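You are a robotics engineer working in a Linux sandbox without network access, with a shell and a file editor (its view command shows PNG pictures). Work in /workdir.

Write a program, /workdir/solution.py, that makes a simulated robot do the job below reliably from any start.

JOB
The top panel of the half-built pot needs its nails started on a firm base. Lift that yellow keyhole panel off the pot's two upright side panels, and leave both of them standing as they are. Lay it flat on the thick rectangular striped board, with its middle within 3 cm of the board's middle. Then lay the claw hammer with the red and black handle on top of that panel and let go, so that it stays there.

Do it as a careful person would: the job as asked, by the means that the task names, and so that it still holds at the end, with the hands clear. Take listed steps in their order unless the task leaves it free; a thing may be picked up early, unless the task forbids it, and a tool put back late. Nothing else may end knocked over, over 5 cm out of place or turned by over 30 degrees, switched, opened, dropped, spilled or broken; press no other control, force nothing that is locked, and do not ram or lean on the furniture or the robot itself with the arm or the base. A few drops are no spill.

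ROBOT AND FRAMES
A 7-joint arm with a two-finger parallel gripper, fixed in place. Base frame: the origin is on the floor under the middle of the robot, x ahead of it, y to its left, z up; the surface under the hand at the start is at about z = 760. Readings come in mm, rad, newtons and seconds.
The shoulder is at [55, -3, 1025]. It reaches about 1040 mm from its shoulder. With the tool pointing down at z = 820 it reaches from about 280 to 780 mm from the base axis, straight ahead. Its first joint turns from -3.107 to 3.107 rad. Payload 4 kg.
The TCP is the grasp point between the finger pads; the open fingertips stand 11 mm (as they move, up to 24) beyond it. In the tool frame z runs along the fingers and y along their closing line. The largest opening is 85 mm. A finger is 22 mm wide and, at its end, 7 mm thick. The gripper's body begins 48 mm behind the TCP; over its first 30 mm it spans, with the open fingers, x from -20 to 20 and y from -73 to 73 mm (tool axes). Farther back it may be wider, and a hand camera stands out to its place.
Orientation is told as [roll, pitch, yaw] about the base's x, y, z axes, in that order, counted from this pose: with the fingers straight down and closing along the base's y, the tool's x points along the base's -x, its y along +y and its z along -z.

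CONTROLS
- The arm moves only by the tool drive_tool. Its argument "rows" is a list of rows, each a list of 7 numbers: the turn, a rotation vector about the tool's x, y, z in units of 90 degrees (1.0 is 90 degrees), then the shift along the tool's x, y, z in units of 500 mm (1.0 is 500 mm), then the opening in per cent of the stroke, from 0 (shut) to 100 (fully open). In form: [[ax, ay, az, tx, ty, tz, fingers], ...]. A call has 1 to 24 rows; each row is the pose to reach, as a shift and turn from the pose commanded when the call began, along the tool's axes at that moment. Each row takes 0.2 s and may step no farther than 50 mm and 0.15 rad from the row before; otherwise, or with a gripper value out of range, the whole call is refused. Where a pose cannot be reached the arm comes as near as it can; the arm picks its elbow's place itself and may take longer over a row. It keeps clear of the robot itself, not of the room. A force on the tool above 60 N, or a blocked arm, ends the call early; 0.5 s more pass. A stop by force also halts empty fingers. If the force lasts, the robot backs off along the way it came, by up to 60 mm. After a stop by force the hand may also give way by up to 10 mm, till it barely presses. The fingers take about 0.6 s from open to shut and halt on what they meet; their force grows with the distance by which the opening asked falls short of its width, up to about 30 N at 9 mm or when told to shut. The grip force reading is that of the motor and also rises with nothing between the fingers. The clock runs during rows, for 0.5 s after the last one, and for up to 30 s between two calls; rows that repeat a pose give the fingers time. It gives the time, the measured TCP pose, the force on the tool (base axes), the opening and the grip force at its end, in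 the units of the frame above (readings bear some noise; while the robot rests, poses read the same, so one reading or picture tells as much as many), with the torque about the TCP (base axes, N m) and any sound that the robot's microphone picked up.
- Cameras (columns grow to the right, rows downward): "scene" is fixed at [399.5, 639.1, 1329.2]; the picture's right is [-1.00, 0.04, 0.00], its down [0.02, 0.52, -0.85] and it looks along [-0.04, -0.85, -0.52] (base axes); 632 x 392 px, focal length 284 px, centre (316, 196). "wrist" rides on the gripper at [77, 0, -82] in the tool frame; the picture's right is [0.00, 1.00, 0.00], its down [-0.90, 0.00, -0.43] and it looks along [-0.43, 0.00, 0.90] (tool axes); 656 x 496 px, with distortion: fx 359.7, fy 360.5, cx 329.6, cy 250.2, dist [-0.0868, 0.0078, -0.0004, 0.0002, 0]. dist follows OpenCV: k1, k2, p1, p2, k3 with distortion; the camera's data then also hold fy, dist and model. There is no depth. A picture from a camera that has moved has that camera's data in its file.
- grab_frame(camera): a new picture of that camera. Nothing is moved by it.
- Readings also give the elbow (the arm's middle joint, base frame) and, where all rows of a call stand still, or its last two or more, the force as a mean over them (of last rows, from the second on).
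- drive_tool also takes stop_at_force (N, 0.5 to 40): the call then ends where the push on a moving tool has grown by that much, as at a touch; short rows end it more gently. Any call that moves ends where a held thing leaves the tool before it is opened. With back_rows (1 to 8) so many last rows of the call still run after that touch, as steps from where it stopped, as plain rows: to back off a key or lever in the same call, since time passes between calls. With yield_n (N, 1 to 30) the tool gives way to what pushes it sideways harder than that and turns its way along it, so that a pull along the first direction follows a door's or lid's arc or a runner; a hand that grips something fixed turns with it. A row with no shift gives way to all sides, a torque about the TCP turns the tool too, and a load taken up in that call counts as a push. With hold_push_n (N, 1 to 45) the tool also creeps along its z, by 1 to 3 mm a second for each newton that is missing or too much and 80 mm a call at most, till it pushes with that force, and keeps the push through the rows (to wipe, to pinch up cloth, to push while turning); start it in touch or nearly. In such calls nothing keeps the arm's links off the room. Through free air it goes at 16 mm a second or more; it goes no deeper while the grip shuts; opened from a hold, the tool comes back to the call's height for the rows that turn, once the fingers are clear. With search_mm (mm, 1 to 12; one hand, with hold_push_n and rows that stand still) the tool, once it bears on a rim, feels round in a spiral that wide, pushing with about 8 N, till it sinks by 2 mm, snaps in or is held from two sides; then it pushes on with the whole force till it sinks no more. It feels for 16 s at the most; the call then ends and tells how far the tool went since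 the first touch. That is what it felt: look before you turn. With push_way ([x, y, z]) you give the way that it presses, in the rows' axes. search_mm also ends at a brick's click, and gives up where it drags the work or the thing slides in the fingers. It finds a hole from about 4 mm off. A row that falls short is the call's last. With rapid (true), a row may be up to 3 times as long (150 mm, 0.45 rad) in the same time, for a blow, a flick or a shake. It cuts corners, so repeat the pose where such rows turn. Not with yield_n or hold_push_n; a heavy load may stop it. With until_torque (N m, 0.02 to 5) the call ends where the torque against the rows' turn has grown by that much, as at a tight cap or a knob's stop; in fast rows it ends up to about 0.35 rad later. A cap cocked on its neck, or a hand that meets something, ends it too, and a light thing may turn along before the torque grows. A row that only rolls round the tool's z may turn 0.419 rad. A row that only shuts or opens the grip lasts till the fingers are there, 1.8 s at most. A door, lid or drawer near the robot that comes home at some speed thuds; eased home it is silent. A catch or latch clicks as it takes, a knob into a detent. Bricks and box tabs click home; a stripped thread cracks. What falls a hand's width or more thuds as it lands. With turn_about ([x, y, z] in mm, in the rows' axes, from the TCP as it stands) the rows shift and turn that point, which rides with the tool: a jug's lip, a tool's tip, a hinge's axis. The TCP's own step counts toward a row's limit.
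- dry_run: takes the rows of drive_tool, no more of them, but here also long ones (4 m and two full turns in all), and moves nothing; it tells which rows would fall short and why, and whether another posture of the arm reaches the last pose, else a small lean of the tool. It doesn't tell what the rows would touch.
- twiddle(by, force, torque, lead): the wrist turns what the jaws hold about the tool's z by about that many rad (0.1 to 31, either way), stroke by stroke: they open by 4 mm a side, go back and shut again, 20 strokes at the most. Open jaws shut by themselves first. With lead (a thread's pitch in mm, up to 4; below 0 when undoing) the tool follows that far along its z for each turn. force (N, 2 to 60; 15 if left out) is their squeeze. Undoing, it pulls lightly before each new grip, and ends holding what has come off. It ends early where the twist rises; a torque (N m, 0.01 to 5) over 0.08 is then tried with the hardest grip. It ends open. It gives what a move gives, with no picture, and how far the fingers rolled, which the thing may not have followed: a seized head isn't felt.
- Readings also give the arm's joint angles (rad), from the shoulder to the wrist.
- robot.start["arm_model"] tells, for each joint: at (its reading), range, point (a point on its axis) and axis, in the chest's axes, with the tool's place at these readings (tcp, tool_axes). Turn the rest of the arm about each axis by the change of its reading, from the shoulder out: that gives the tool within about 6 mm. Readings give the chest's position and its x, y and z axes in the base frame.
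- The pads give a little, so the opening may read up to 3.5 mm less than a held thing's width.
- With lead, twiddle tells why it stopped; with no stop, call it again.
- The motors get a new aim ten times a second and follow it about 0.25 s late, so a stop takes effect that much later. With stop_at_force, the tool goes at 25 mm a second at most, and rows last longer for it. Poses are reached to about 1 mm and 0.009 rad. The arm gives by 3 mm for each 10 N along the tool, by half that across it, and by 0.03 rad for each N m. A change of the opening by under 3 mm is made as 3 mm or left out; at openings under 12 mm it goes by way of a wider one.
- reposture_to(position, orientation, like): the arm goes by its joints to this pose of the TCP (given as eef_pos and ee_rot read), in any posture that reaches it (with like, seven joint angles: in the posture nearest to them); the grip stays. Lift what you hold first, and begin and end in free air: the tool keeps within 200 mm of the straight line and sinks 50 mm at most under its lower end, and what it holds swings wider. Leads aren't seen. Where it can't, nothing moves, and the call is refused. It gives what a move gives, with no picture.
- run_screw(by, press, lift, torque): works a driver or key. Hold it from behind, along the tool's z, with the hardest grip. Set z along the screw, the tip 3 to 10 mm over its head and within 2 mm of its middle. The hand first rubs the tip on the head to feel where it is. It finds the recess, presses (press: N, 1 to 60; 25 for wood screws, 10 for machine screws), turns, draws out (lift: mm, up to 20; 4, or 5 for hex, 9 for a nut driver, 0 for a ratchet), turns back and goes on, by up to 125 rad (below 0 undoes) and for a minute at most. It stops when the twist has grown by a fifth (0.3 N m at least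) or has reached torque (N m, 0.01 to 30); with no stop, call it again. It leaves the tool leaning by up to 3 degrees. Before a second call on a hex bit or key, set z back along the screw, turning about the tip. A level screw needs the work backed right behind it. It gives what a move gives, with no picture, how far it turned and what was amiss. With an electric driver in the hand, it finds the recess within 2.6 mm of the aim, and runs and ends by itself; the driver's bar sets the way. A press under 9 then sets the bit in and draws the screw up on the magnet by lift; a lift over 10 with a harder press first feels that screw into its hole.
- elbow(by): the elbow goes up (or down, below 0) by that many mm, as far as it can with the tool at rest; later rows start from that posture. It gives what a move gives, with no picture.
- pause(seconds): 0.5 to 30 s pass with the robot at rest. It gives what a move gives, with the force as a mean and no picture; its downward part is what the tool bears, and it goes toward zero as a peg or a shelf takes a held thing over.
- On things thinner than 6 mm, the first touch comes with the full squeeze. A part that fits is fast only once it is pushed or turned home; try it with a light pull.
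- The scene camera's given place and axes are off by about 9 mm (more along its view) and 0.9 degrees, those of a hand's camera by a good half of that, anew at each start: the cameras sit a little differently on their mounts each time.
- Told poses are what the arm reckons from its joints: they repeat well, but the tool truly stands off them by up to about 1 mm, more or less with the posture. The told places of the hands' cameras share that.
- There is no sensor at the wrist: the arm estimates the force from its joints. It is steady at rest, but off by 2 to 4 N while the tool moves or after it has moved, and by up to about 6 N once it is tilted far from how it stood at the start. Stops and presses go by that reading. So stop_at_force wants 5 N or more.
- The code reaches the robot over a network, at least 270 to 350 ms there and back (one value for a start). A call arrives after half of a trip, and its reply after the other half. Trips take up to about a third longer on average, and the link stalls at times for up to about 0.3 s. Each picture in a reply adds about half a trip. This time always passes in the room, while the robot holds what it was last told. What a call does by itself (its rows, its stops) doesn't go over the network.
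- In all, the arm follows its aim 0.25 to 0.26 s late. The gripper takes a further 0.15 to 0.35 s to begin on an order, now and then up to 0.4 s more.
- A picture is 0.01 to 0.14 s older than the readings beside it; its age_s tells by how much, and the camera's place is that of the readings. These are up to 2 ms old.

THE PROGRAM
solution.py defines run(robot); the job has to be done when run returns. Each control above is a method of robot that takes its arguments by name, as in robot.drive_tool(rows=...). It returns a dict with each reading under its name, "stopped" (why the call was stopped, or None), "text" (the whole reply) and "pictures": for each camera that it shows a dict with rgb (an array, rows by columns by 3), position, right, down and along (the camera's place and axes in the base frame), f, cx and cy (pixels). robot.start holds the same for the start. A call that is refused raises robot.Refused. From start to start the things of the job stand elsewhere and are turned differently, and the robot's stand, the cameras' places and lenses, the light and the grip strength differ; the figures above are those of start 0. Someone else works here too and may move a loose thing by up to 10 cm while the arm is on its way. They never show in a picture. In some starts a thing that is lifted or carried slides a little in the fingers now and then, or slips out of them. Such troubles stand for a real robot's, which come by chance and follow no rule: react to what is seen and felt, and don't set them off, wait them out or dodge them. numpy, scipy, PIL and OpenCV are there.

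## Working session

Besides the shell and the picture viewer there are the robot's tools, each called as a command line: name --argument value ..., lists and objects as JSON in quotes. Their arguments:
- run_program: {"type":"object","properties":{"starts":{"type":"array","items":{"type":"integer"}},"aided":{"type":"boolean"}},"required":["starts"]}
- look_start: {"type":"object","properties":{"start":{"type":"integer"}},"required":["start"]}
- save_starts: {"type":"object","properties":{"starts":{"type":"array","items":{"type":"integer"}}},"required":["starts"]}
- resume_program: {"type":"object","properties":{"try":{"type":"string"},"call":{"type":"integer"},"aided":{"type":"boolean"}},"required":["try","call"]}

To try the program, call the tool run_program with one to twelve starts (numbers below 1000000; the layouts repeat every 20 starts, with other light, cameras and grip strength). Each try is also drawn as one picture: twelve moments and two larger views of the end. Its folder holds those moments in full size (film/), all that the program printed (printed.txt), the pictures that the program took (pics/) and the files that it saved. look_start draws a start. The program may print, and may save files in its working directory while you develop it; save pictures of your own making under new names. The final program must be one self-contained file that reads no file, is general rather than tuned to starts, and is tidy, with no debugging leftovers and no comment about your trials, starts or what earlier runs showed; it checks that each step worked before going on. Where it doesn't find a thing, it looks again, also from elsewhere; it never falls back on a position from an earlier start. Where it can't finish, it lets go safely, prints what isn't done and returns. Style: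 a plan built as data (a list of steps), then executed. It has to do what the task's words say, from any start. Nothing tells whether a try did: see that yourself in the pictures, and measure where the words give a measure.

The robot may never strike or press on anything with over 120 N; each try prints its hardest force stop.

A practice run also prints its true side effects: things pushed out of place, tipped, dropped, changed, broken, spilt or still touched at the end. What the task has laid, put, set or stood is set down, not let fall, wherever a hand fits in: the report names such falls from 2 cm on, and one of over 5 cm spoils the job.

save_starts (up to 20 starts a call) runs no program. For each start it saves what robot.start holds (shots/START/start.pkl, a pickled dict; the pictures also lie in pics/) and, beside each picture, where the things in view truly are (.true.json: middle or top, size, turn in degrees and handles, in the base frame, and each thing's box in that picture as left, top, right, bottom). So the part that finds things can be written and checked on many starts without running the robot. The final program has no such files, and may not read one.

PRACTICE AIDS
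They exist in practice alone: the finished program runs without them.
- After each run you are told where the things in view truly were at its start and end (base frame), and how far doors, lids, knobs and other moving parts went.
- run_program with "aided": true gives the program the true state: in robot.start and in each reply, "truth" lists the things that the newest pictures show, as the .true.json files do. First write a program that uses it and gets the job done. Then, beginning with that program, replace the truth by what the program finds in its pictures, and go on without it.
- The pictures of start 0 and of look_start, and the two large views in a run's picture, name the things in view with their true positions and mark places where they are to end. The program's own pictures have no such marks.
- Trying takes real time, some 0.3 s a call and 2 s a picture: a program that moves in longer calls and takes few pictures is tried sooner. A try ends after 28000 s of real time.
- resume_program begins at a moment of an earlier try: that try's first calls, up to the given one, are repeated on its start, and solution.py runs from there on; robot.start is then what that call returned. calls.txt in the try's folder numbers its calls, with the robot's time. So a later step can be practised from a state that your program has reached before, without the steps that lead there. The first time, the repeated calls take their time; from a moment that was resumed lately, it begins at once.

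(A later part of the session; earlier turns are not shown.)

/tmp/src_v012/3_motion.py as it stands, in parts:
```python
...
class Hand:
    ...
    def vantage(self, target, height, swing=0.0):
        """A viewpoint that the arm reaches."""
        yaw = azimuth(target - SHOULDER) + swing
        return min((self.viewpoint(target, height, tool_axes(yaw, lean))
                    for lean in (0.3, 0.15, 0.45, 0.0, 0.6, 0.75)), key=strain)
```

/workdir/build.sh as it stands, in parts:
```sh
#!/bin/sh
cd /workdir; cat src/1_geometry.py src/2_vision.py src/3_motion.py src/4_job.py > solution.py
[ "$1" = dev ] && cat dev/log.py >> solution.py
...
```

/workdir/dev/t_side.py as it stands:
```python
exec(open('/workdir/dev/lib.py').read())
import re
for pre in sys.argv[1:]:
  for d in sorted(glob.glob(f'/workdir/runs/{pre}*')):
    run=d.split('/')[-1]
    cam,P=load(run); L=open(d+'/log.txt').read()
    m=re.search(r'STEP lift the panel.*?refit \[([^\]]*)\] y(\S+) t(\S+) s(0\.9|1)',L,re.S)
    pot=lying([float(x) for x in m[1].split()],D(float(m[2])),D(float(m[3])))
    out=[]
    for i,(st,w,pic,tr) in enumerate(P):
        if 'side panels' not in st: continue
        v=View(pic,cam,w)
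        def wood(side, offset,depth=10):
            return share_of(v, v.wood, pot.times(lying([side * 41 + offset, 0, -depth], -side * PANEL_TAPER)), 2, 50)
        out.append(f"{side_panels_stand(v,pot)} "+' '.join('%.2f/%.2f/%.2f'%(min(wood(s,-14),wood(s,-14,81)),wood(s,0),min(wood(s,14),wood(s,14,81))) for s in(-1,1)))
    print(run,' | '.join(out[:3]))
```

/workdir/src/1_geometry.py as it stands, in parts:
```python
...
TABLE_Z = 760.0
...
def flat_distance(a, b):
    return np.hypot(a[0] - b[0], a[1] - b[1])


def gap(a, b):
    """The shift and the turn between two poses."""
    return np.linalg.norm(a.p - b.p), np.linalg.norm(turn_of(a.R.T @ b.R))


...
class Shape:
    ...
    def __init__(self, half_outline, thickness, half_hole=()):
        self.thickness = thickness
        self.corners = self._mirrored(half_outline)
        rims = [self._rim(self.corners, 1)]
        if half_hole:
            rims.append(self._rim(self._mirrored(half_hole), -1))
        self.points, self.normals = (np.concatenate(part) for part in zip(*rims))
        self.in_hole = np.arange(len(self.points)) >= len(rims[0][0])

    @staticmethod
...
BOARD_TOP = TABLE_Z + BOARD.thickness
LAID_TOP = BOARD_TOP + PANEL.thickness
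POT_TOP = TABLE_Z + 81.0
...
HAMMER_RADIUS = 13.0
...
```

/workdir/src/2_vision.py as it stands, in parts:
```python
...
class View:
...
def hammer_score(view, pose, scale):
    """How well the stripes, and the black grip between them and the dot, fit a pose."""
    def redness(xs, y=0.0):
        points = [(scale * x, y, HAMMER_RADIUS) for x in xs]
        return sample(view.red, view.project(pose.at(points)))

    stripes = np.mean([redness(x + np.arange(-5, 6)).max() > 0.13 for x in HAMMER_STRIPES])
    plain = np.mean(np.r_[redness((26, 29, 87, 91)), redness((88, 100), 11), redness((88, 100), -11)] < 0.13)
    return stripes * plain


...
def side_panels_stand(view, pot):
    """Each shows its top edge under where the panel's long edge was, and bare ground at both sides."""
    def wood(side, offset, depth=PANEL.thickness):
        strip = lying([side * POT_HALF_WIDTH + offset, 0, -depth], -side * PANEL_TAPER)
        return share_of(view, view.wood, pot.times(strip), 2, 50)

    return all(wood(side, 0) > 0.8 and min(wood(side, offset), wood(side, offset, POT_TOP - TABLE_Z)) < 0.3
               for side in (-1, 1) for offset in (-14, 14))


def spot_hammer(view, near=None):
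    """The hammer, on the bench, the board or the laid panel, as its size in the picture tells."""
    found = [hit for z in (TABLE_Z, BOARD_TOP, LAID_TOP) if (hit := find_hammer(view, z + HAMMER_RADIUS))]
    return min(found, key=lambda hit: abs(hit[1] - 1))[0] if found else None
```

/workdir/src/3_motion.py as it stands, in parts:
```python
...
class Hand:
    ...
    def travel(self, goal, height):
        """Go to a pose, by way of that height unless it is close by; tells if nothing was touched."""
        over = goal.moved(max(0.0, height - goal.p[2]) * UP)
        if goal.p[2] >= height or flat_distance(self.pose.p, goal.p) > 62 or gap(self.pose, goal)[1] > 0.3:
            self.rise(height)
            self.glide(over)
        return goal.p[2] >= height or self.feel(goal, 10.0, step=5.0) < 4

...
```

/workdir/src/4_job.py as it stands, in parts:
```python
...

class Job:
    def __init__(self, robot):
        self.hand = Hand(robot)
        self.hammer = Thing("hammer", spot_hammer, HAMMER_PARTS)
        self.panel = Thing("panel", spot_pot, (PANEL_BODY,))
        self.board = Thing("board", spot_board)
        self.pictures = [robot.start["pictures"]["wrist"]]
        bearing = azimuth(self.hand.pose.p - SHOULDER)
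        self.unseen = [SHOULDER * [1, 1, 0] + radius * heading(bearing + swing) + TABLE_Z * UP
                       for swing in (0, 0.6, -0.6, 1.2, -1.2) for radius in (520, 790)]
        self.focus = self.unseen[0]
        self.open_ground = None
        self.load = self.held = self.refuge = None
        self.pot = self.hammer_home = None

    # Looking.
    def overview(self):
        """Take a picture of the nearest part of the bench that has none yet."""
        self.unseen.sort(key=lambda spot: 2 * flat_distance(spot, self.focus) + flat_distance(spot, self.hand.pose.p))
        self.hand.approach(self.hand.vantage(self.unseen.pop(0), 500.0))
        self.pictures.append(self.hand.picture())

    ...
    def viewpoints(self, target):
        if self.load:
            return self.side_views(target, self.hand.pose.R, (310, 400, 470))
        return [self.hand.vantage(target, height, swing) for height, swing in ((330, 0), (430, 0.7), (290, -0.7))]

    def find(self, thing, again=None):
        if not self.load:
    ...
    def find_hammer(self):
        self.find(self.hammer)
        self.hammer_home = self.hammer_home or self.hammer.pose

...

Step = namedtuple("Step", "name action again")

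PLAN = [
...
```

```bash
cd /workdir && python - <<'E'
def sub(path,a,b):
    s=open(path).read(); assert s.count(a)==1,(path,a,s.count(a)); open(path,'w').write(s.replace(a,b))
G,V,M,J=['src/'+f for f in('1_geometry.py','2_vision.py','3_motion.py','4_job.py')]
sub(G,"        self.in_hole = np.arange(len(self.points)) >= len(rims[0][0])\n","")
sub(V,"""    plain = np.mean(np.r_[redness((26, 29, 87, 91)), redness((88, 100), 11), redness((88, 100), -11)] < 0.13)
    return stripes * plain
""","""    grip = np.r_[redness((26, 29, 87, 91)), redness((88, 100), 11), redness((88, 100), -11)]
    return stripes * np.mean(grip < 0.13)
""")
sub(V,"""    return all(wood(side, 0) > 0.8 and min(wood(side, offset), wood(side, offset, POT_TOP - TABLE_Z)) < 0.3
               for side in (-1, 1) for offset in (-14, 14))
""","""    def bare(side, offset):
        return min(wood(side, offset), wood(side, offset, POT_TOP - TABLE_Z)) < 0.3

    return all(wood(side, 0) > 0.8 and bare(side, -14) and bare(side, 14) for side in (-1, 1))
""")
sub(V,"""def spot_hammer(view, near=None):""","""def spot_hammer(view, _near=None):""")
sub(V,"""    found = [hit for z in (TABLE_Z, BOARD_TOP, LAID_TOP) if (hit := find_hammer(view, z + HAMMER_RADIUS))]
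""","""    found = [find_hammer(view, z + HAMMER_RADIUS) for z in (TABLE_Z, BOARD_TOP, LAID_TOP)]
    found = [hit for hit in found if hit]
""")
sub(M,"""        if goal.p[2] >= height or flat_distance(self.pose.p, goal.p) > 62 or gap(self.pose, goal)[1] > 0.3:
""","""        far = flat_distance(self.pose.p, goal.p) > 62 or gap(self.pose, goal)[1] > 0.3
        if far or goal.p[2] >= height:
""")
sub(J,"""        self.unseen.sort(key=lambda spot: 2 * flat_distance(spot, self.focus) + flat_distance(spot, self.hand.pose.p))
""","""        self.unseen.sort(key=lambda spot: (
            2 * flat_distance(spot, self.focus) + flat_distance(spot, self.hand.pose.p)))
""")
sub(J,"""        return [self.hand.vantage(target, height, swing) for height, swing in ((330, 0), (430, 0.7), (290, -0.7))]
""","""        return [self.hand.vantage(target, height, swing)
                for height, swing in ((330, 0), (430, 0.7), (290, -0.7))]
""")
sub(J,'''class Job:
    def __init__''','''class Job:
    """What is known about the bench, and the steps of the plan.

    While a thing is carried, load is that thing, held its pose in the tool's axes, and
    refuge the place where it is set down if a step fails.
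    """

    def __init__''')
sub(J,'''Step = namedtuple("Step", "name action again")
''','''# ---------------------------------------------------------------- the plan

# After a setback the plan goes on from the step that is named in again.
Step = namedtuple("Step", "name action again")
''')
E
./build.sh; awk 'length>105{print FILENAME": "FNR": "length}' solution.py; python dev/t_side.py 014 015 | cut -c1-60 | tr '\n' ';'; echo; for d in runs/01[1-5]*; do awk '/^STEP find the hammer/{f=1} /^STEP lift the hammer/{if(f){print last; exit}} /spot_hammer/{last=$0}' $d/log.txt; done | grep -c "773\. \]"; ls -d runs/01[1-5]* | wc -l
```

```text
1108 solution.py
014_start0 True 0.00/1.00/0.00 0.00/1.00/0.00;014_start12 True 0.00/1.00/0.00 0.00/1.00/0.00;014_start13 True 0.00/0.86/0.00 0.00/1.00/0.00;014_start14 False 0.00/1.00/0.00 0.00/1.00/0.97;014_start15 False 0.00/0.00/0.96 0.77/1.00/0.00 | False 0.00;014_start16 True 0.00/1.00/0.00 0.00/1.00/0.00;014_start17 True 0.00/1.00/0.00 0.00/1.00/0.00;014_start18 ;014_start19 True 0.00/1.00/0.00 0.00/1.00/0.00;014_start5 True 0.00/1.00/0.00 0.00/1.00/0.00;014_start6 True 0.00/1.00/0.00 0.00/1.00/0.00;014_start7 False 0.07/0.00/0.00 0.00/1.00/0.00 | False 0.00/;015_start1 True 0.00/1.00/0.00 0.00/1.00/0.00;015_start10 True 0.00/1.00/0.00 0.00/1.00/0.00;015_start11 True 0.00/1.00/0.00 0.00/0.95/0.00;015_start14 False 0.00/1.00/0.00 0.00/1.00/0.97 | False 0.00;015_start15 True 0.00/1.00/0.00 0.00/1.00/0.00;015_start16 True 0.00/1.00/0.00 0.00/1.00/0.00;015_start18 True 0.00/0.99/0.00 0.00/1.00/0.00;015_start2 True 0.00/1.00/0.00 0.00/1.00/0.00;015_start3 True 0.00/1.00/0.00 0.00/1.00/0.00;015_start4 True 0.00/1.00/0.00 0.00/1.00/0.00;015_start9 True 0.00/1.00/0.00 0.00/1.00/0.00;
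53
53
```

run_program --starts '[200,201,202,203,204,205,206,207,208,209]'

```text
start 200: the program ran to its end; ended at 169 s after 72 calls; force stops 0; side effects: none; picture: runs/016_start200/film.png
truly, at the start (base frame, mm): drilled keyhole panel middle [812.0, -177.0, 836.0], turned 38.0 degrees; scrap board middle [468.0, 134.0, 772.0], turned -94.0 degrees; claw hammer middle [593.0, -238.0, 773.0], turned -123.0 degrees; plain panel middle [841.0, -146.0, 798.0], turned 123.0 degrees; plain panel middle [776.0, -197.0, 798.0], turned 133.0 degrees; wooden pot middle [572.0, 303.0, 841.0], turned -88.0 degrees; wooden pot middle [673.0, 318.0, 842.0], turned -89.0 degrees
truly, at the end (base frame, mm): drilled keyhole panel middle [469.0, 134.0, 790.0], turned 86.0 degrees; scrap board middle [468.0, 134.0, 772.0], turned -94.0 degrees; claw hammer middle [479.0, 124.0, 807.0], turned -5.0 degrees; plain panel middle [841.0, -146.0, 798.0], turned 123.0 degrees; plain panel middle [776.0, -197.0, 798.0], turned 133.0 degrees; clear tub middle [748.0, -328.0, 789.0], turned -121.0 degrees; nail middle [722.0, -291.0, 763.0], turned -3.0 degrees; nail middle [762.0, -299.0, 763.0], turned -32.0 degrees; nail middle [700.0, -315.0, 763.0], turned -15.0 degrees; nail middle [781.0, -321.0, 763.0], turned -13.0 degrees; nail middle [788.0, -320.0, 763.0], turned -55.0 degrees; nail middle [697.0, -323.0, 763.0], turned -22.0 degrees; nail middle [691.0, -329.0, 763.0], turned -28.0 degrees; nail middle [750.0, -340.0, 763.0], turned -50.0 degrees; nail middle [725.0, -347.0, 763.0], turned -34.0 degrees; rubber mat middle [828.0, 6.0, 761.0], turned -90.0 degrees
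truly, parts that move: drill chuck turns from 0 (shut) to 360 (open) degrees: -0 at the start, -0 to -0 on the way, -0 at the end; drill trigger slides from 0 (shut) to 8 (open) mm: -0 at the start, -0 to -0 on the way, -0 at the end
Done: the panel lies on the board, the hammer on the panel, and the side panels stand.

start 201: the program ran to its end; ended at 178 s after 75 calls; force stops 0; side effects: none; picture: runs/016_start201/film.png
truly, at the start (base frame, mm): drilled keyhole panel middle [812.0, -227.0, 836.0], turned 38.0 degrees; scrap board middle [510.0, -35.0, 772.0], turned 22.0 degrees; claw hammer middle [593.0, -288.0, 773.0], turned -123.0 degrees; plain panel middle [841.0, -196.0, 798.0], turned 123.0 degrees; plain panel middle [776.0, -247.0, 798.0], turned 133.0 degrees; rubber mat middle [828.0, -44.0, 761.0], turned -90.0 degrees; drilled keyhole panel middle [821.0, 61.0, 799.0], turned -118.0 degrees; nail middle [722.0, -341.0, 763.0], turned -3.0 degrees; wooden pot middle [572.0, 253.0, 841.0], turned -88.0 degrees; nail middle [700.0, -365.0, 763.0], turned -15.0 degrees; nail middle [697.0, -373.0, 763.0], turned -22.0 degrees; nail middle [691.0, -379.0, 763.0], turned -28.0 degrees; drilled keyhole panel middle [843.0, 88.0, 793.0], turned -109.0 degrees; clear tub middle [748.0, -378.0, 789.0], turned -121.0 degrees; nail middle [762.0, -349.0, 763.0], turned -32.0 degrees; wooden pot middle [673.0, 268.0, 842.0], turned -89.0 degrees
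truly, at the end (base frame, mm): drilled keyhole panel middle [510.0, -36.0, 790.0], turned -158.0 degrees; scrap board middle [510.0, -35.0, 772.0], turned 22.0 degrees; claw hammer middle [507.0, -50.0, 807.0], turned -70.0 degrees; plain panel middle [841.0, -196.0, 798.0], turned 123.0 degrees; plain panel middle [776.0, -247.0, 798.0], turned 133.0 degrees; clear tub middle [748.0, -378.0, 789.0], turned -121.0 degrees; nail middle [722.0, -341.0, 763.0], turned -3.0 degrees; nail middle [762.0, -349.0, 763.0], turned -32.0 degrees; nail middle [700.0, -365.0, 763.0], turned -15.0 degrees; nail middle [781.0, -371.0, 763.0], turned -13.0 degrees; nail middle [788.0, -370.0, 763.0], turned -55.0 degrees; nail middle [697.0, -373.0, 763.0], turned -22.0 degrees; rubber mat middle [828.0, -44.0, 761.0], turned -90.0 degrees; nail middle [691.0, -379.0, 763.0], turned -28.0 degrees; nail middle [750.0, -390.0, 763.0], turned -50.0 degrees; nail middle [725.0, -397.0, 763.0], turned -34.0 degrees
truly, parts that move: drill trigger slides from 0 (shut) to 8 (open) mm: -0 at the start, -0 to -0 on the way, -0 at the end; drill chuck turns from 0 (shut) to 360 (open) degrees: -0 at the start, -0 to -0 on the way, -0 at the end
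Done: the panel lies on the board, the hammer on the panel, and the side panels stand.

start 202: the program ran to its end; ended at 172 s after 75 calls; force stops 0; side effects: none; picture: runs/016_start202/film.png
truly, at the start (base frame, mm): drilled keyhole panel middle [812.0, -177.0, 836.0], turned 38.0 degrees; scrap board middle [455.0, 35.0, 772.0], turned 114.0 degrees; claw hammer middle [593.0, -238.0, 773.0], turned -123.0 degrees; plain panel middle [841.0, -146.0, 798.0], turned 123.0 degrees; plain panel middle [776.0, -197.0, 798.0], turned 133.0 degrees; drill trigger middle [399.0, -479.0, 785.0], slid to -0.0 (shut 0.0, open 8.0); electric drill middle [410.0, -472.0, 784.0], turned -8.0 degrees; clear tub middle [748.0, -328.0, 789.0], turned -121.0 degrees; drill chuck middle [500.0, -544.0, 791.0], turned to -0.0 degrees (shut 0.0, open 360.0); nail middle [750.0, -340.0, 763.0], turned -50.0 degrees; nail jug middle [772.0, -496.0, 822.0], turned 11.0 degrees
truly, at the end (base frame, mm): drilled keyhole panel middle [455.0, 34.0, 790.0], turned 114.0 degrees; scrap board middle [455.0, 35.0, 772.0], turned 114.0 degrees; claw hammer middle [470.0, 31.0, 807.0], turned 24.0 degrees; plain panel middle [841.0, -146.0, 798.0], turned 123.0 degrees; plain panel middle [776.0, -197.0, 798.0], turned 133.0 degrees; clear tub middle [748.0, -328.0, 789.0], turned -121.0 degrees; nail middle [722.0, -291.0, 763.0], turned -3.0 degrees; nail middle [762.0, -298.0, 763.0], turned -32.0 degrees; nail middle [700.0, -315.0, 763.0], turned -15.0 degrees; nail middle [781.0, -321.0, 763.0], turned -13.0 degrees; nail middle [788.0, -320.0, 763.0], turned -55.0 degrees; nail middle [697.0, -323.0, 763.0], turned -22.0 degrees; nail middle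 [692.0, -329.0, 763.0], turned -28.0 degrees; nail middle [750.0, -340.0, 763.0], turned -50.0 degrees; nail middle [725.0, -347.0, 763.0], turned -34.0 degrees; rubber mat middle [828.0, 7.0, 761.0], turned -90.0 degrees
truly, parts that move: drill trigger slides from 0 (shut) to 8 (open) mm: -0 at the start, -0 to -0 on the way, -0 at the end; drill chuck turns from 0 (shut) to 360 (open) degrees: -0 at the start, -0 to -0 on the way, -0 at the end
Done: the panel lies on the board, the hammer on the panel, and the side panels stand.

start 203: the program ran to its end; ended at 191 s after 80 calls; force stops 0; side effects: none; picture: runs/016_start203/film.png
truly, at the start (base frame, mm): drilled keyhole panel middle [862.0, -127.0, 836.0], turned 38.0 degrees; scrap board middle [579.0, 54.0, 772.0], turned 163.0 degrees; claw hammer middle [643.0, -188.0, 773.0], turned -123.0 degrees; plain panel middle [891.0, -96.0, 798.0], turned 123.0 degrees; plain panel middle [826.0, -147.0, 798.0], turned 133.0 degrees; drill trigger middle [449.0, -429.0, 785.0], slid to -0.0 (shut 0.0, open 8.0); electric drill middle [460.0, -422.0, 784.0], turned -8.0 degrees; drill chuck middle [550.0, -494.0, 791.0], turned to -0.0 degrees (shut 0.0, open 360.0); nail drawer middle [455.0, -430.0, 636.0], slid to 0.0 (shut 0.0, open 300.0); pliers handle middle [574.0, -589.0, 767.0], turned to 0.0 degrees (shut 0.0, open 30.0)
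truly, at the end (base frame, mm): drilled keyhole panel middle [579.0, 55.0, 790.0], turned 163.0 degrees; scrap board middle [579.0, 54.0, 772.0], turned 163.0 degrees; claw hammer middle [569.0, 45.0, 807.0], turned -107.0 degrees; plain panel middle [891.0, -96.0, 798.0], turned 123.0 degrees; plain panel middle [826.0, -147.0, 798.0], turned 133.0 degrees; clear tub middle [798.0, -278.0, 789.0], turned -121.0 degrees; nail middle [772.0, -241.0, 763.0], turned -3.0 degrees; nail middle [812.0, -249.0, 763.0], turned -32.0 degrees; nail middle [750.0, -265.0, 763.0], turned -15.0 degrees; nail middle [747.0, -273.0, 763.0], turned -22.0 degrees; nail middle [741.0, -279.0, 763.0], turned -28.0 degrees; nail middle [831.0, -271.0, 763.0], turned -13.0 degrees; nail middle [838.0, -270.0, 763.0], turned -55.0 degrees; nail middle [800.0, -290.0, 763.0], turned -50.0 degrees; nail middle [775.0, -297.0, 763.0], turned -34.0 degrees; rubber mat middle [878.0, 56.0, 761.0], turned -90.0 degrees
truly, parts that move: drill trigger slides from 0 (shut) to 8 (open) mm: -0 at the start, -0 to -0 on the way, -0 at the end; drill chuck turns from 0 (shut) to 360 (open) degrees: -0 at the start, -0 to -0 on the way, -0 at the end; nail drawer slides from 0 (shut) to 300 (open) mm: 0 at the start, 0 to 0 on the way, 0 at the end; pliers handle turns from 0 (shut) to 30 (open) degrees: 0 at the start, 0 to 0 on the way, 0 at the end; tool drawer slides from 0 (shut) to 300 (open) mm: 0 at the start, 0 to 0 on the way, 0 at the end
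Done: the panel lies on the board, the hammer on the panel, and the side panels stand.

start 204: the program ran to its end; ended at 165 s after 73 calls; force stops 0; side effects: none; picture: runs/016_start204/film.png
truly, at the start (base frame, mm): drilled keyhole panel middle [862.0, 23.0, 836.0], turned 38.0 degrees; scrap board middle [569.0, 188.0, 772.0], turned -70.0 degrees; claw hammer middle [643.0, -38.0, 773.0], turned -123.0 degrees; plain panel middle [891.0, 54.0, 798.0], turned 123.0 degrees; plain panel middle [826.0, 3.0, 798.0], turned 133.0 degrees; wooden pot middle [622.0, 503.0, 841.0], turned -88.0 degrees; wooden pot middle [723.0, 518.0, 842.0], turned -89.0 degrees
truly, at the end (base frame, mm): drilled keyhole panel middle [570.0, 188.0, 790.0], turned 111.0 degrees; scrap board middle [569.0, 188.0, 772.0], turned -70.0 degrees; claw hammer middle [585.0, 184.0, 807.0], turned 20.0 degrees; plain panel middle [891.0, 54.0, 798.0], turned 123.0 degrees; plain panel middle [826.0, 3.0, 798.0], turned 133.0 degrees; clear tub middle [798.0, -128.0, 789.0], turned -121.0 degrees; nail middle [772.0, -91.0, 763.0], turned -3.0 degrees; nail middle [812.0, -99.0, 763.0], turned -32.0 degrees; nail middle [750.0, -115.0, 763.0], turned -15.0 degrees; nail middle [747.0, -123.0, 763.0], turned -22.0 degrees; nail middle [831.0, -121.0, 763.0], turned -13.0 degrees; nail middle [838.0, -120.0, 763.0], turned -55.0 degrees; nail middle [741.0, -129.0, 763.0], turned -28.0 degrees; nail middle [800.0, -140.0, 763.0], turned -50.0 degrees; nail middle [775.0, -147.0, 763.0], turned -34.0 degrees; nail middle [818.0, -161.0, 763.0], turned -20.0 degrees
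truly, parts that move: drill trigger slides from 0 (shut) to 8 (open) mm: -0 at the start, -0 to -0 on the way, -0 at the end
Done: the panel lies on the board, the hammer on the panel, and the side panels stand.

start 205: the program ran to its end; ended at 204 s after 87 calls; force stops 0; side effects: none; picture: runs/016_start205/film.png
truly, at the start (base frame, mm): drilled keyhole panel middle [812.0, -177.0, 836.0], turned 38.0 degrees; scrap board middle [448.0, 100.0, 772.0], turned 104.0 degrees; claw hammer middle [593.0, -238.0, 773.0], turned -123.0 degrees; plain panel middle [841.0, -146.0, 798.0], turned 123.0 degrees; plain panel middle [776.0, -197.0, 798.0], turned 133.0 degrees; wooden pot middle [572.0, 303.0, 841.0], turned -88.0 degrees; wooden pot middle [673.0, 318.0, 842.0], turned -89.0 degrees; wooden pot middle [664.0, 422.0, 841.0], turned -88.0 degrees; wooden pot middle [810.0, 314.0, 841.0], turned -86.0 degrees; wooden pot middle [665.0, 525.0, 841.0], turned 2.0 degrees; drilled keyhole panel middle [821.0, 111.0, 799.0], turned -118.0 degrees; wooden pot middle [787.0, 431.0, 842.0], turned -85.0 degrees
truly, at the end (base frame, mm): drilled keyhole panel middle [446.0, 96.0, 790.0], turned 105.0 degrees; scrap board middle [448.0, 100.0, 772.0], turned 104.0 degrees; claw hammer middle [457.0, 93.0, 807.0], turned 15.0 degrees; plain panel middle [841.0, -146.0, 798.0], turned 123.0 degrees; plain panel middle [776.0, -197.0, 798.0], turned 133.0 degrees; clear tub middle [748.0, -328.0, 789.0], turned -121.0 degrees; nail middle [722.0, -291.0, 763.0], turned -3.0 degrees; nail middle [762.0, -299.0, 763.0], turned -32.0 degrees; nail middle [700.0, -315.0, 763.0], turned -15.0 degrees; nail middle [781.0, -321.0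, 763.0], turned -13.0 degrees; nail middle [788.0, -320.0, 763.0], turned -55.0 degrees; nail middle [697.0, -323.0, 763.0], turned -22.0 degrees; nail middle [691.0, -329.0, 763.0], turned -28.0 degrees; nail middle [750.0, -340.0, 763.0], turned -50.0 degrees; rubber mat middle [828.0, 6.0, 761.0], turned -90.0 degrees; nail middle [725.0, -347.0, 763.0], turned -34.0 degrees
truly, parts that move: drill trigger slides from 0 (shut) to 8 (open) mm: -0 at the start, -0 to -0 on the way, -0 at the end
Done: the panel lies on the board, the hammer on the panel, and the side panels stand.

start 206: the program ran to its end; ended at 162 s after 73 calls; force stops 0; side effects: none; picture: runs/016_start206/film.png
truly, at the start (base frame, mm): drilled keyhole panel middle [862.0, -227.0, 836.0], turned 38.0 degrees; scrap board middle [598.0, -106.0, 772.0], turned 91.0 degrees; claw hammer middle [643.0, -288.0, 773.0], turned -123.0 degrees; plain panel middle [891.0, -196.0, 798.0], turned 123.0 degrees; plain panel middle [826.0, -247.0, 798.0], turned 133.0 degrees; drill trigger middle [449.0, -529.0, 785.0], slid to -0.0 (shut 0.0, open 8.0); electric drill middle [460.0, -522.0, 784.0], turned -8.0 degrees; drill chuck middle [550.0, -594.0, 791.0], turned to -0.0 degrees (shut 0.0, open 360.0)
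truly, at the end (base frame, mm): drilled keyhole panel middle [599.0, -107.0, 790.0], turned 92.0 degrees; scrap board middle [598.0, -106.0, 772.0], turned 91.0 degrees; claw hammer middle [612.0, -115.0, 807.0], turned 0.0 degrees; plain panel middle [891.0, -196.0, 798.0], turned 123.0 degrees; plain panel middle [826.0, -247.0, 798.0], turned 133.0 degrees; nail middle [772.0, -341.0, 763.0], turned -3.0 degrees; clear tub middle [798.0, -378.0, 789.0], turned -121.0 degrees; nail middle [812.0, -349.0, 763.0], turned -32.0 degrees; nail middle [750.0, -365.0, 763.0], turned -15.0 degrees; nail middle [747.0, -373.0, 763.0], turned -22.0 degrees; nail middle [741.0, -379.0, 763.0], turned -28.0 degrees; nail middle [831.0, -371.0, 763.0], turned -13.0 degrees; nail middle [838.0, -370.0, 763.0], turned -55.0 degrees; rubber mat middle [878.0, -44.0, 761.0], turned -90.0 degrees; nail middle [800.0, -390.0, 763.0], turned -50.0 degrees; nail middle [775.0, -397.0, 763.0], turned -34.0 degrees
truly, parts that move: drill trigger slides from 0 (shut) to 8 (open) mm: -0 at the start, -0 to -0 on the way, -0 at the end; drill chuck turns from 0 (shut) to 360 (open) degrees: -0 at the start, -0 to -0 on the way, -0 at the end
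Done: the panel lies on the board, the hammer on the panel, and the side panels stand.

start 207: the program ran to its end; ended at 182 s after 78 calls; force stops 0; side effects: none; picture: runs/016_start207/film.png
truly, at the start (base frame, mm): drilled keyhole panel middle [862.0, -277.0, 836.0], turned 38.0 degrees; scrap board middle [568.0, 45.0, 772.0], turned 72.0 degrees; claw hammer middle [643.0, -338.0, 773.0], turned -123.0 degrees; plain panel middle [891.0, -246.0, 798.0], turned 123.0 degrees; plain panel middle [826.0, -297.0, 798.0], turned 133.0 degrees; drill trigger middle [449.0, -579.0, 785.0], slid to -0.0 (shut 0.0, open 8.0); electric drill middle [460.0, -572.0, 784.0], turned -8.0 degrees
truly, at the end (base frame, mm): drilled keyhole panel middle [568.0, 44.0, 790.0], turned 73.0 degrees; scrap board middle [568.0, 45.0, 772.0], turned 72.0 degrees; claw hammer middle [577.0, 32.0, 807.0], turned -19.0 degrees; plain panel middle [891.0, -246.0, 798.0], turned 123.0 degrees; plain panel middle [826.0, -297.0, 798.0], turned 133.0 degrees; nail middle [772.0, -391.0, 763.0], turned -3.0 degrees; clear tub middle [798.0, -428.0, 789.0], turned -121.0 degrees; nail middle [812.0, -399.0, 763.0], turned -32.0 degrees; nail middle [750.0, -415.0, 763.0], turned -15.0 degrees; nail middle [747.0, -423.0, 763.0], turned -22.0 degrees; rubber mat middle [878.0, -94.0, 761.0], turned -90.0 degrees; nail middle [741.0, -429.0, 763.0], turned -28.0 degrees; nail middle [831.0, -421.0, 763.0], turned -13.0 degrees; nail middle [838.0, -420.0, 763.0], turned -55.0 degrees; nail middle [800.0, -440.0, 763.0], turned -50.0 degrees; nail middle [775.0, -447.0, 763.0], turned -34.0 degrees
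truly, parts that move: drill trigger slides from 0 (shut) to 8 (open) mm: -0 at the start, -0 to -0 on the way, -0 at the end; drill chuck turns from 0 (shut) to 360 (open) degrees: -0 at the start, -0 to -0 on the way, -0 at the end
Done: the panel lies on the board, the hammer on the panel, and the side panels stand.

start 208: the program ran to its end; ended at 171 s after 74 calls; force stops 0; side effects: none; picture: runs/016_start208/film.png
truly, at the start (base frame, mm): drilled keyhole panel middle [812.0, -327.0, 836.0], turned 38.0 degrees; scrap board middle [501.0, -171.0, 772.0], turned 115.0 degrees; claw hammer middle [593.0, -388.0, 773.0], turned -123.0 degrees; plain panel middle [841.0, -296.0, 798.0], turned 123.0 degrees; plain panel middle [776.0, -347.0, 798.0], turned 133.0 degrees
truly, at the end (base frame, mm): drilled keyhole panel middle [500.0, -171.0, 790.0], turned 115.0 degrees; scrap board middle [501.0, -171.0, 772.0], turned 115.0 degrees; claw hammer middle [485.0, -166.0, 807.0], turned -155.0 degrees; plain panel middle [841.0, -296.0, 798.0], turned 123.0 degrees; plain panel middle [776.0, -347.0, 798.0], turned 133.0 degrees; nail middle [722.0, -441.0, 763.0], turned -3.0 degrees; clear tub middle [748.0, -478.0, 789.0], turned -121.0 degrees; nail middle [762.0, -449.0, 763.0], turned -32.0 degrees; nail middle [700.0, -465.0, 763.0], turned -15.0 degrees; rubber mat middle [828.0, -144.0, 761.0], turned -90.0 degrees; nail middle [697.0, -473.0, 763.0], turned -22.0 degrees; nail middle [691.0, -479.0, 763.0], turned -28.0 degrees; nail middle [781.0, -471.0, 763.0], turned -13.0 degrees; nail middle [788.0, -470.0, 763.0], turned -55.0 degrees; nail middle [750.0, -490.0, 763.0], turned -50.0 degrees; nail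 middle [725.0, -497.0, 763.0], turned -34.0 degrees
truly, parts that move: drill chuck turns from 0 (shut) to 360 (open) degrees: -0 at the start, -0 to -0 on the way, -0 at the end; drill trigger slides from 0 (shut) to 8 (open) mm: -0 at the start, -0 to -0 on the way, -0 at the end
Done: the panel lies on the board, the hammer on the panel, and the side panels stand.

start 209: the program ran to its end; ended at 208 s after 89 calls; force stops 0; side effects: none; picture: runs/016_start209/film.png
truly, at the start (base frame, mm): drilled keyhole panel middle [862.0, -127.0, 836.0], turned 38.0 degrees; scrap board middle [485.0, 16.0, 772.0], turned 80.0 degrees; claw hammer middle [643.0, -188.0, 773.0], turned -123.0 degrees; plain panel middle [891.0, -96.0, 798.0], turned 123.0 degrees; plain panel middle [826.0, -147.0, 798.0], turned 133.0 degrees; wooden pot middle [622.0, 353.0, 841.0], turned -88.0 degrees; wooden pot middle [723.0, 368.0, 842.0], turned -89.0 degrees
truly, at the end (base frame, mm): drilled keyhole panel middle [487.0, 16.0, 790.0], turned 110.0 degrees; scrap board middle [485.0, 16.0, 772.0], turned 80.0 degrees; claw hammer middle [500.0, 13.0, 807.0], turned 19.0 degrees; plain panel middle [891.0, -96.0, 798.0], turned 123.0 degrees; plain panel middle [826.0, -147.0, 798.0], turned 133.0 degrees; clear tub middle [798.0, -278.0, 789.0], turned -121.0 degrees; nail middle [772.0, -241.0, 763.0], turned -3.0 degrees; nail middle [812.0, -249.0, 763.0], turned -32.0 degrees; nail middle [750.0, -265.0, 763.0], turned -15.0 degrees; nail middle [747.0, -273.0, 763.0], turned -22.0 degrees; nail middle [741.0, -279.0, 763.0], turned -28.0 degrees; nail middle [831.0, -271.0, 763.0], turned -13.0 degrees; nail middle [838.0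, -270.0, 763.0], turned -55.0 degrees; nail middle [800.0, -290.0, 763.0], turned -50.0 degrees; nail middle [775.0, -297.0, 763.0], turned -34.0 degrees; rubber mat middle [878.0, 56.0, 761.0], turned -90.0 degrees
truly, parts that move: drill chuck turns from 0 (shut) to 360 (open) degrees: -0 at the start, -0 to -0 on the way, -0 at the end; drill trigger slides from 0 (shut) to 8 (open) mm: -0 at the start, -0 to -0 on the way, -0 at the end
Done: the panel lies on the board, the hammer on the panel, and the side panels stand.
```

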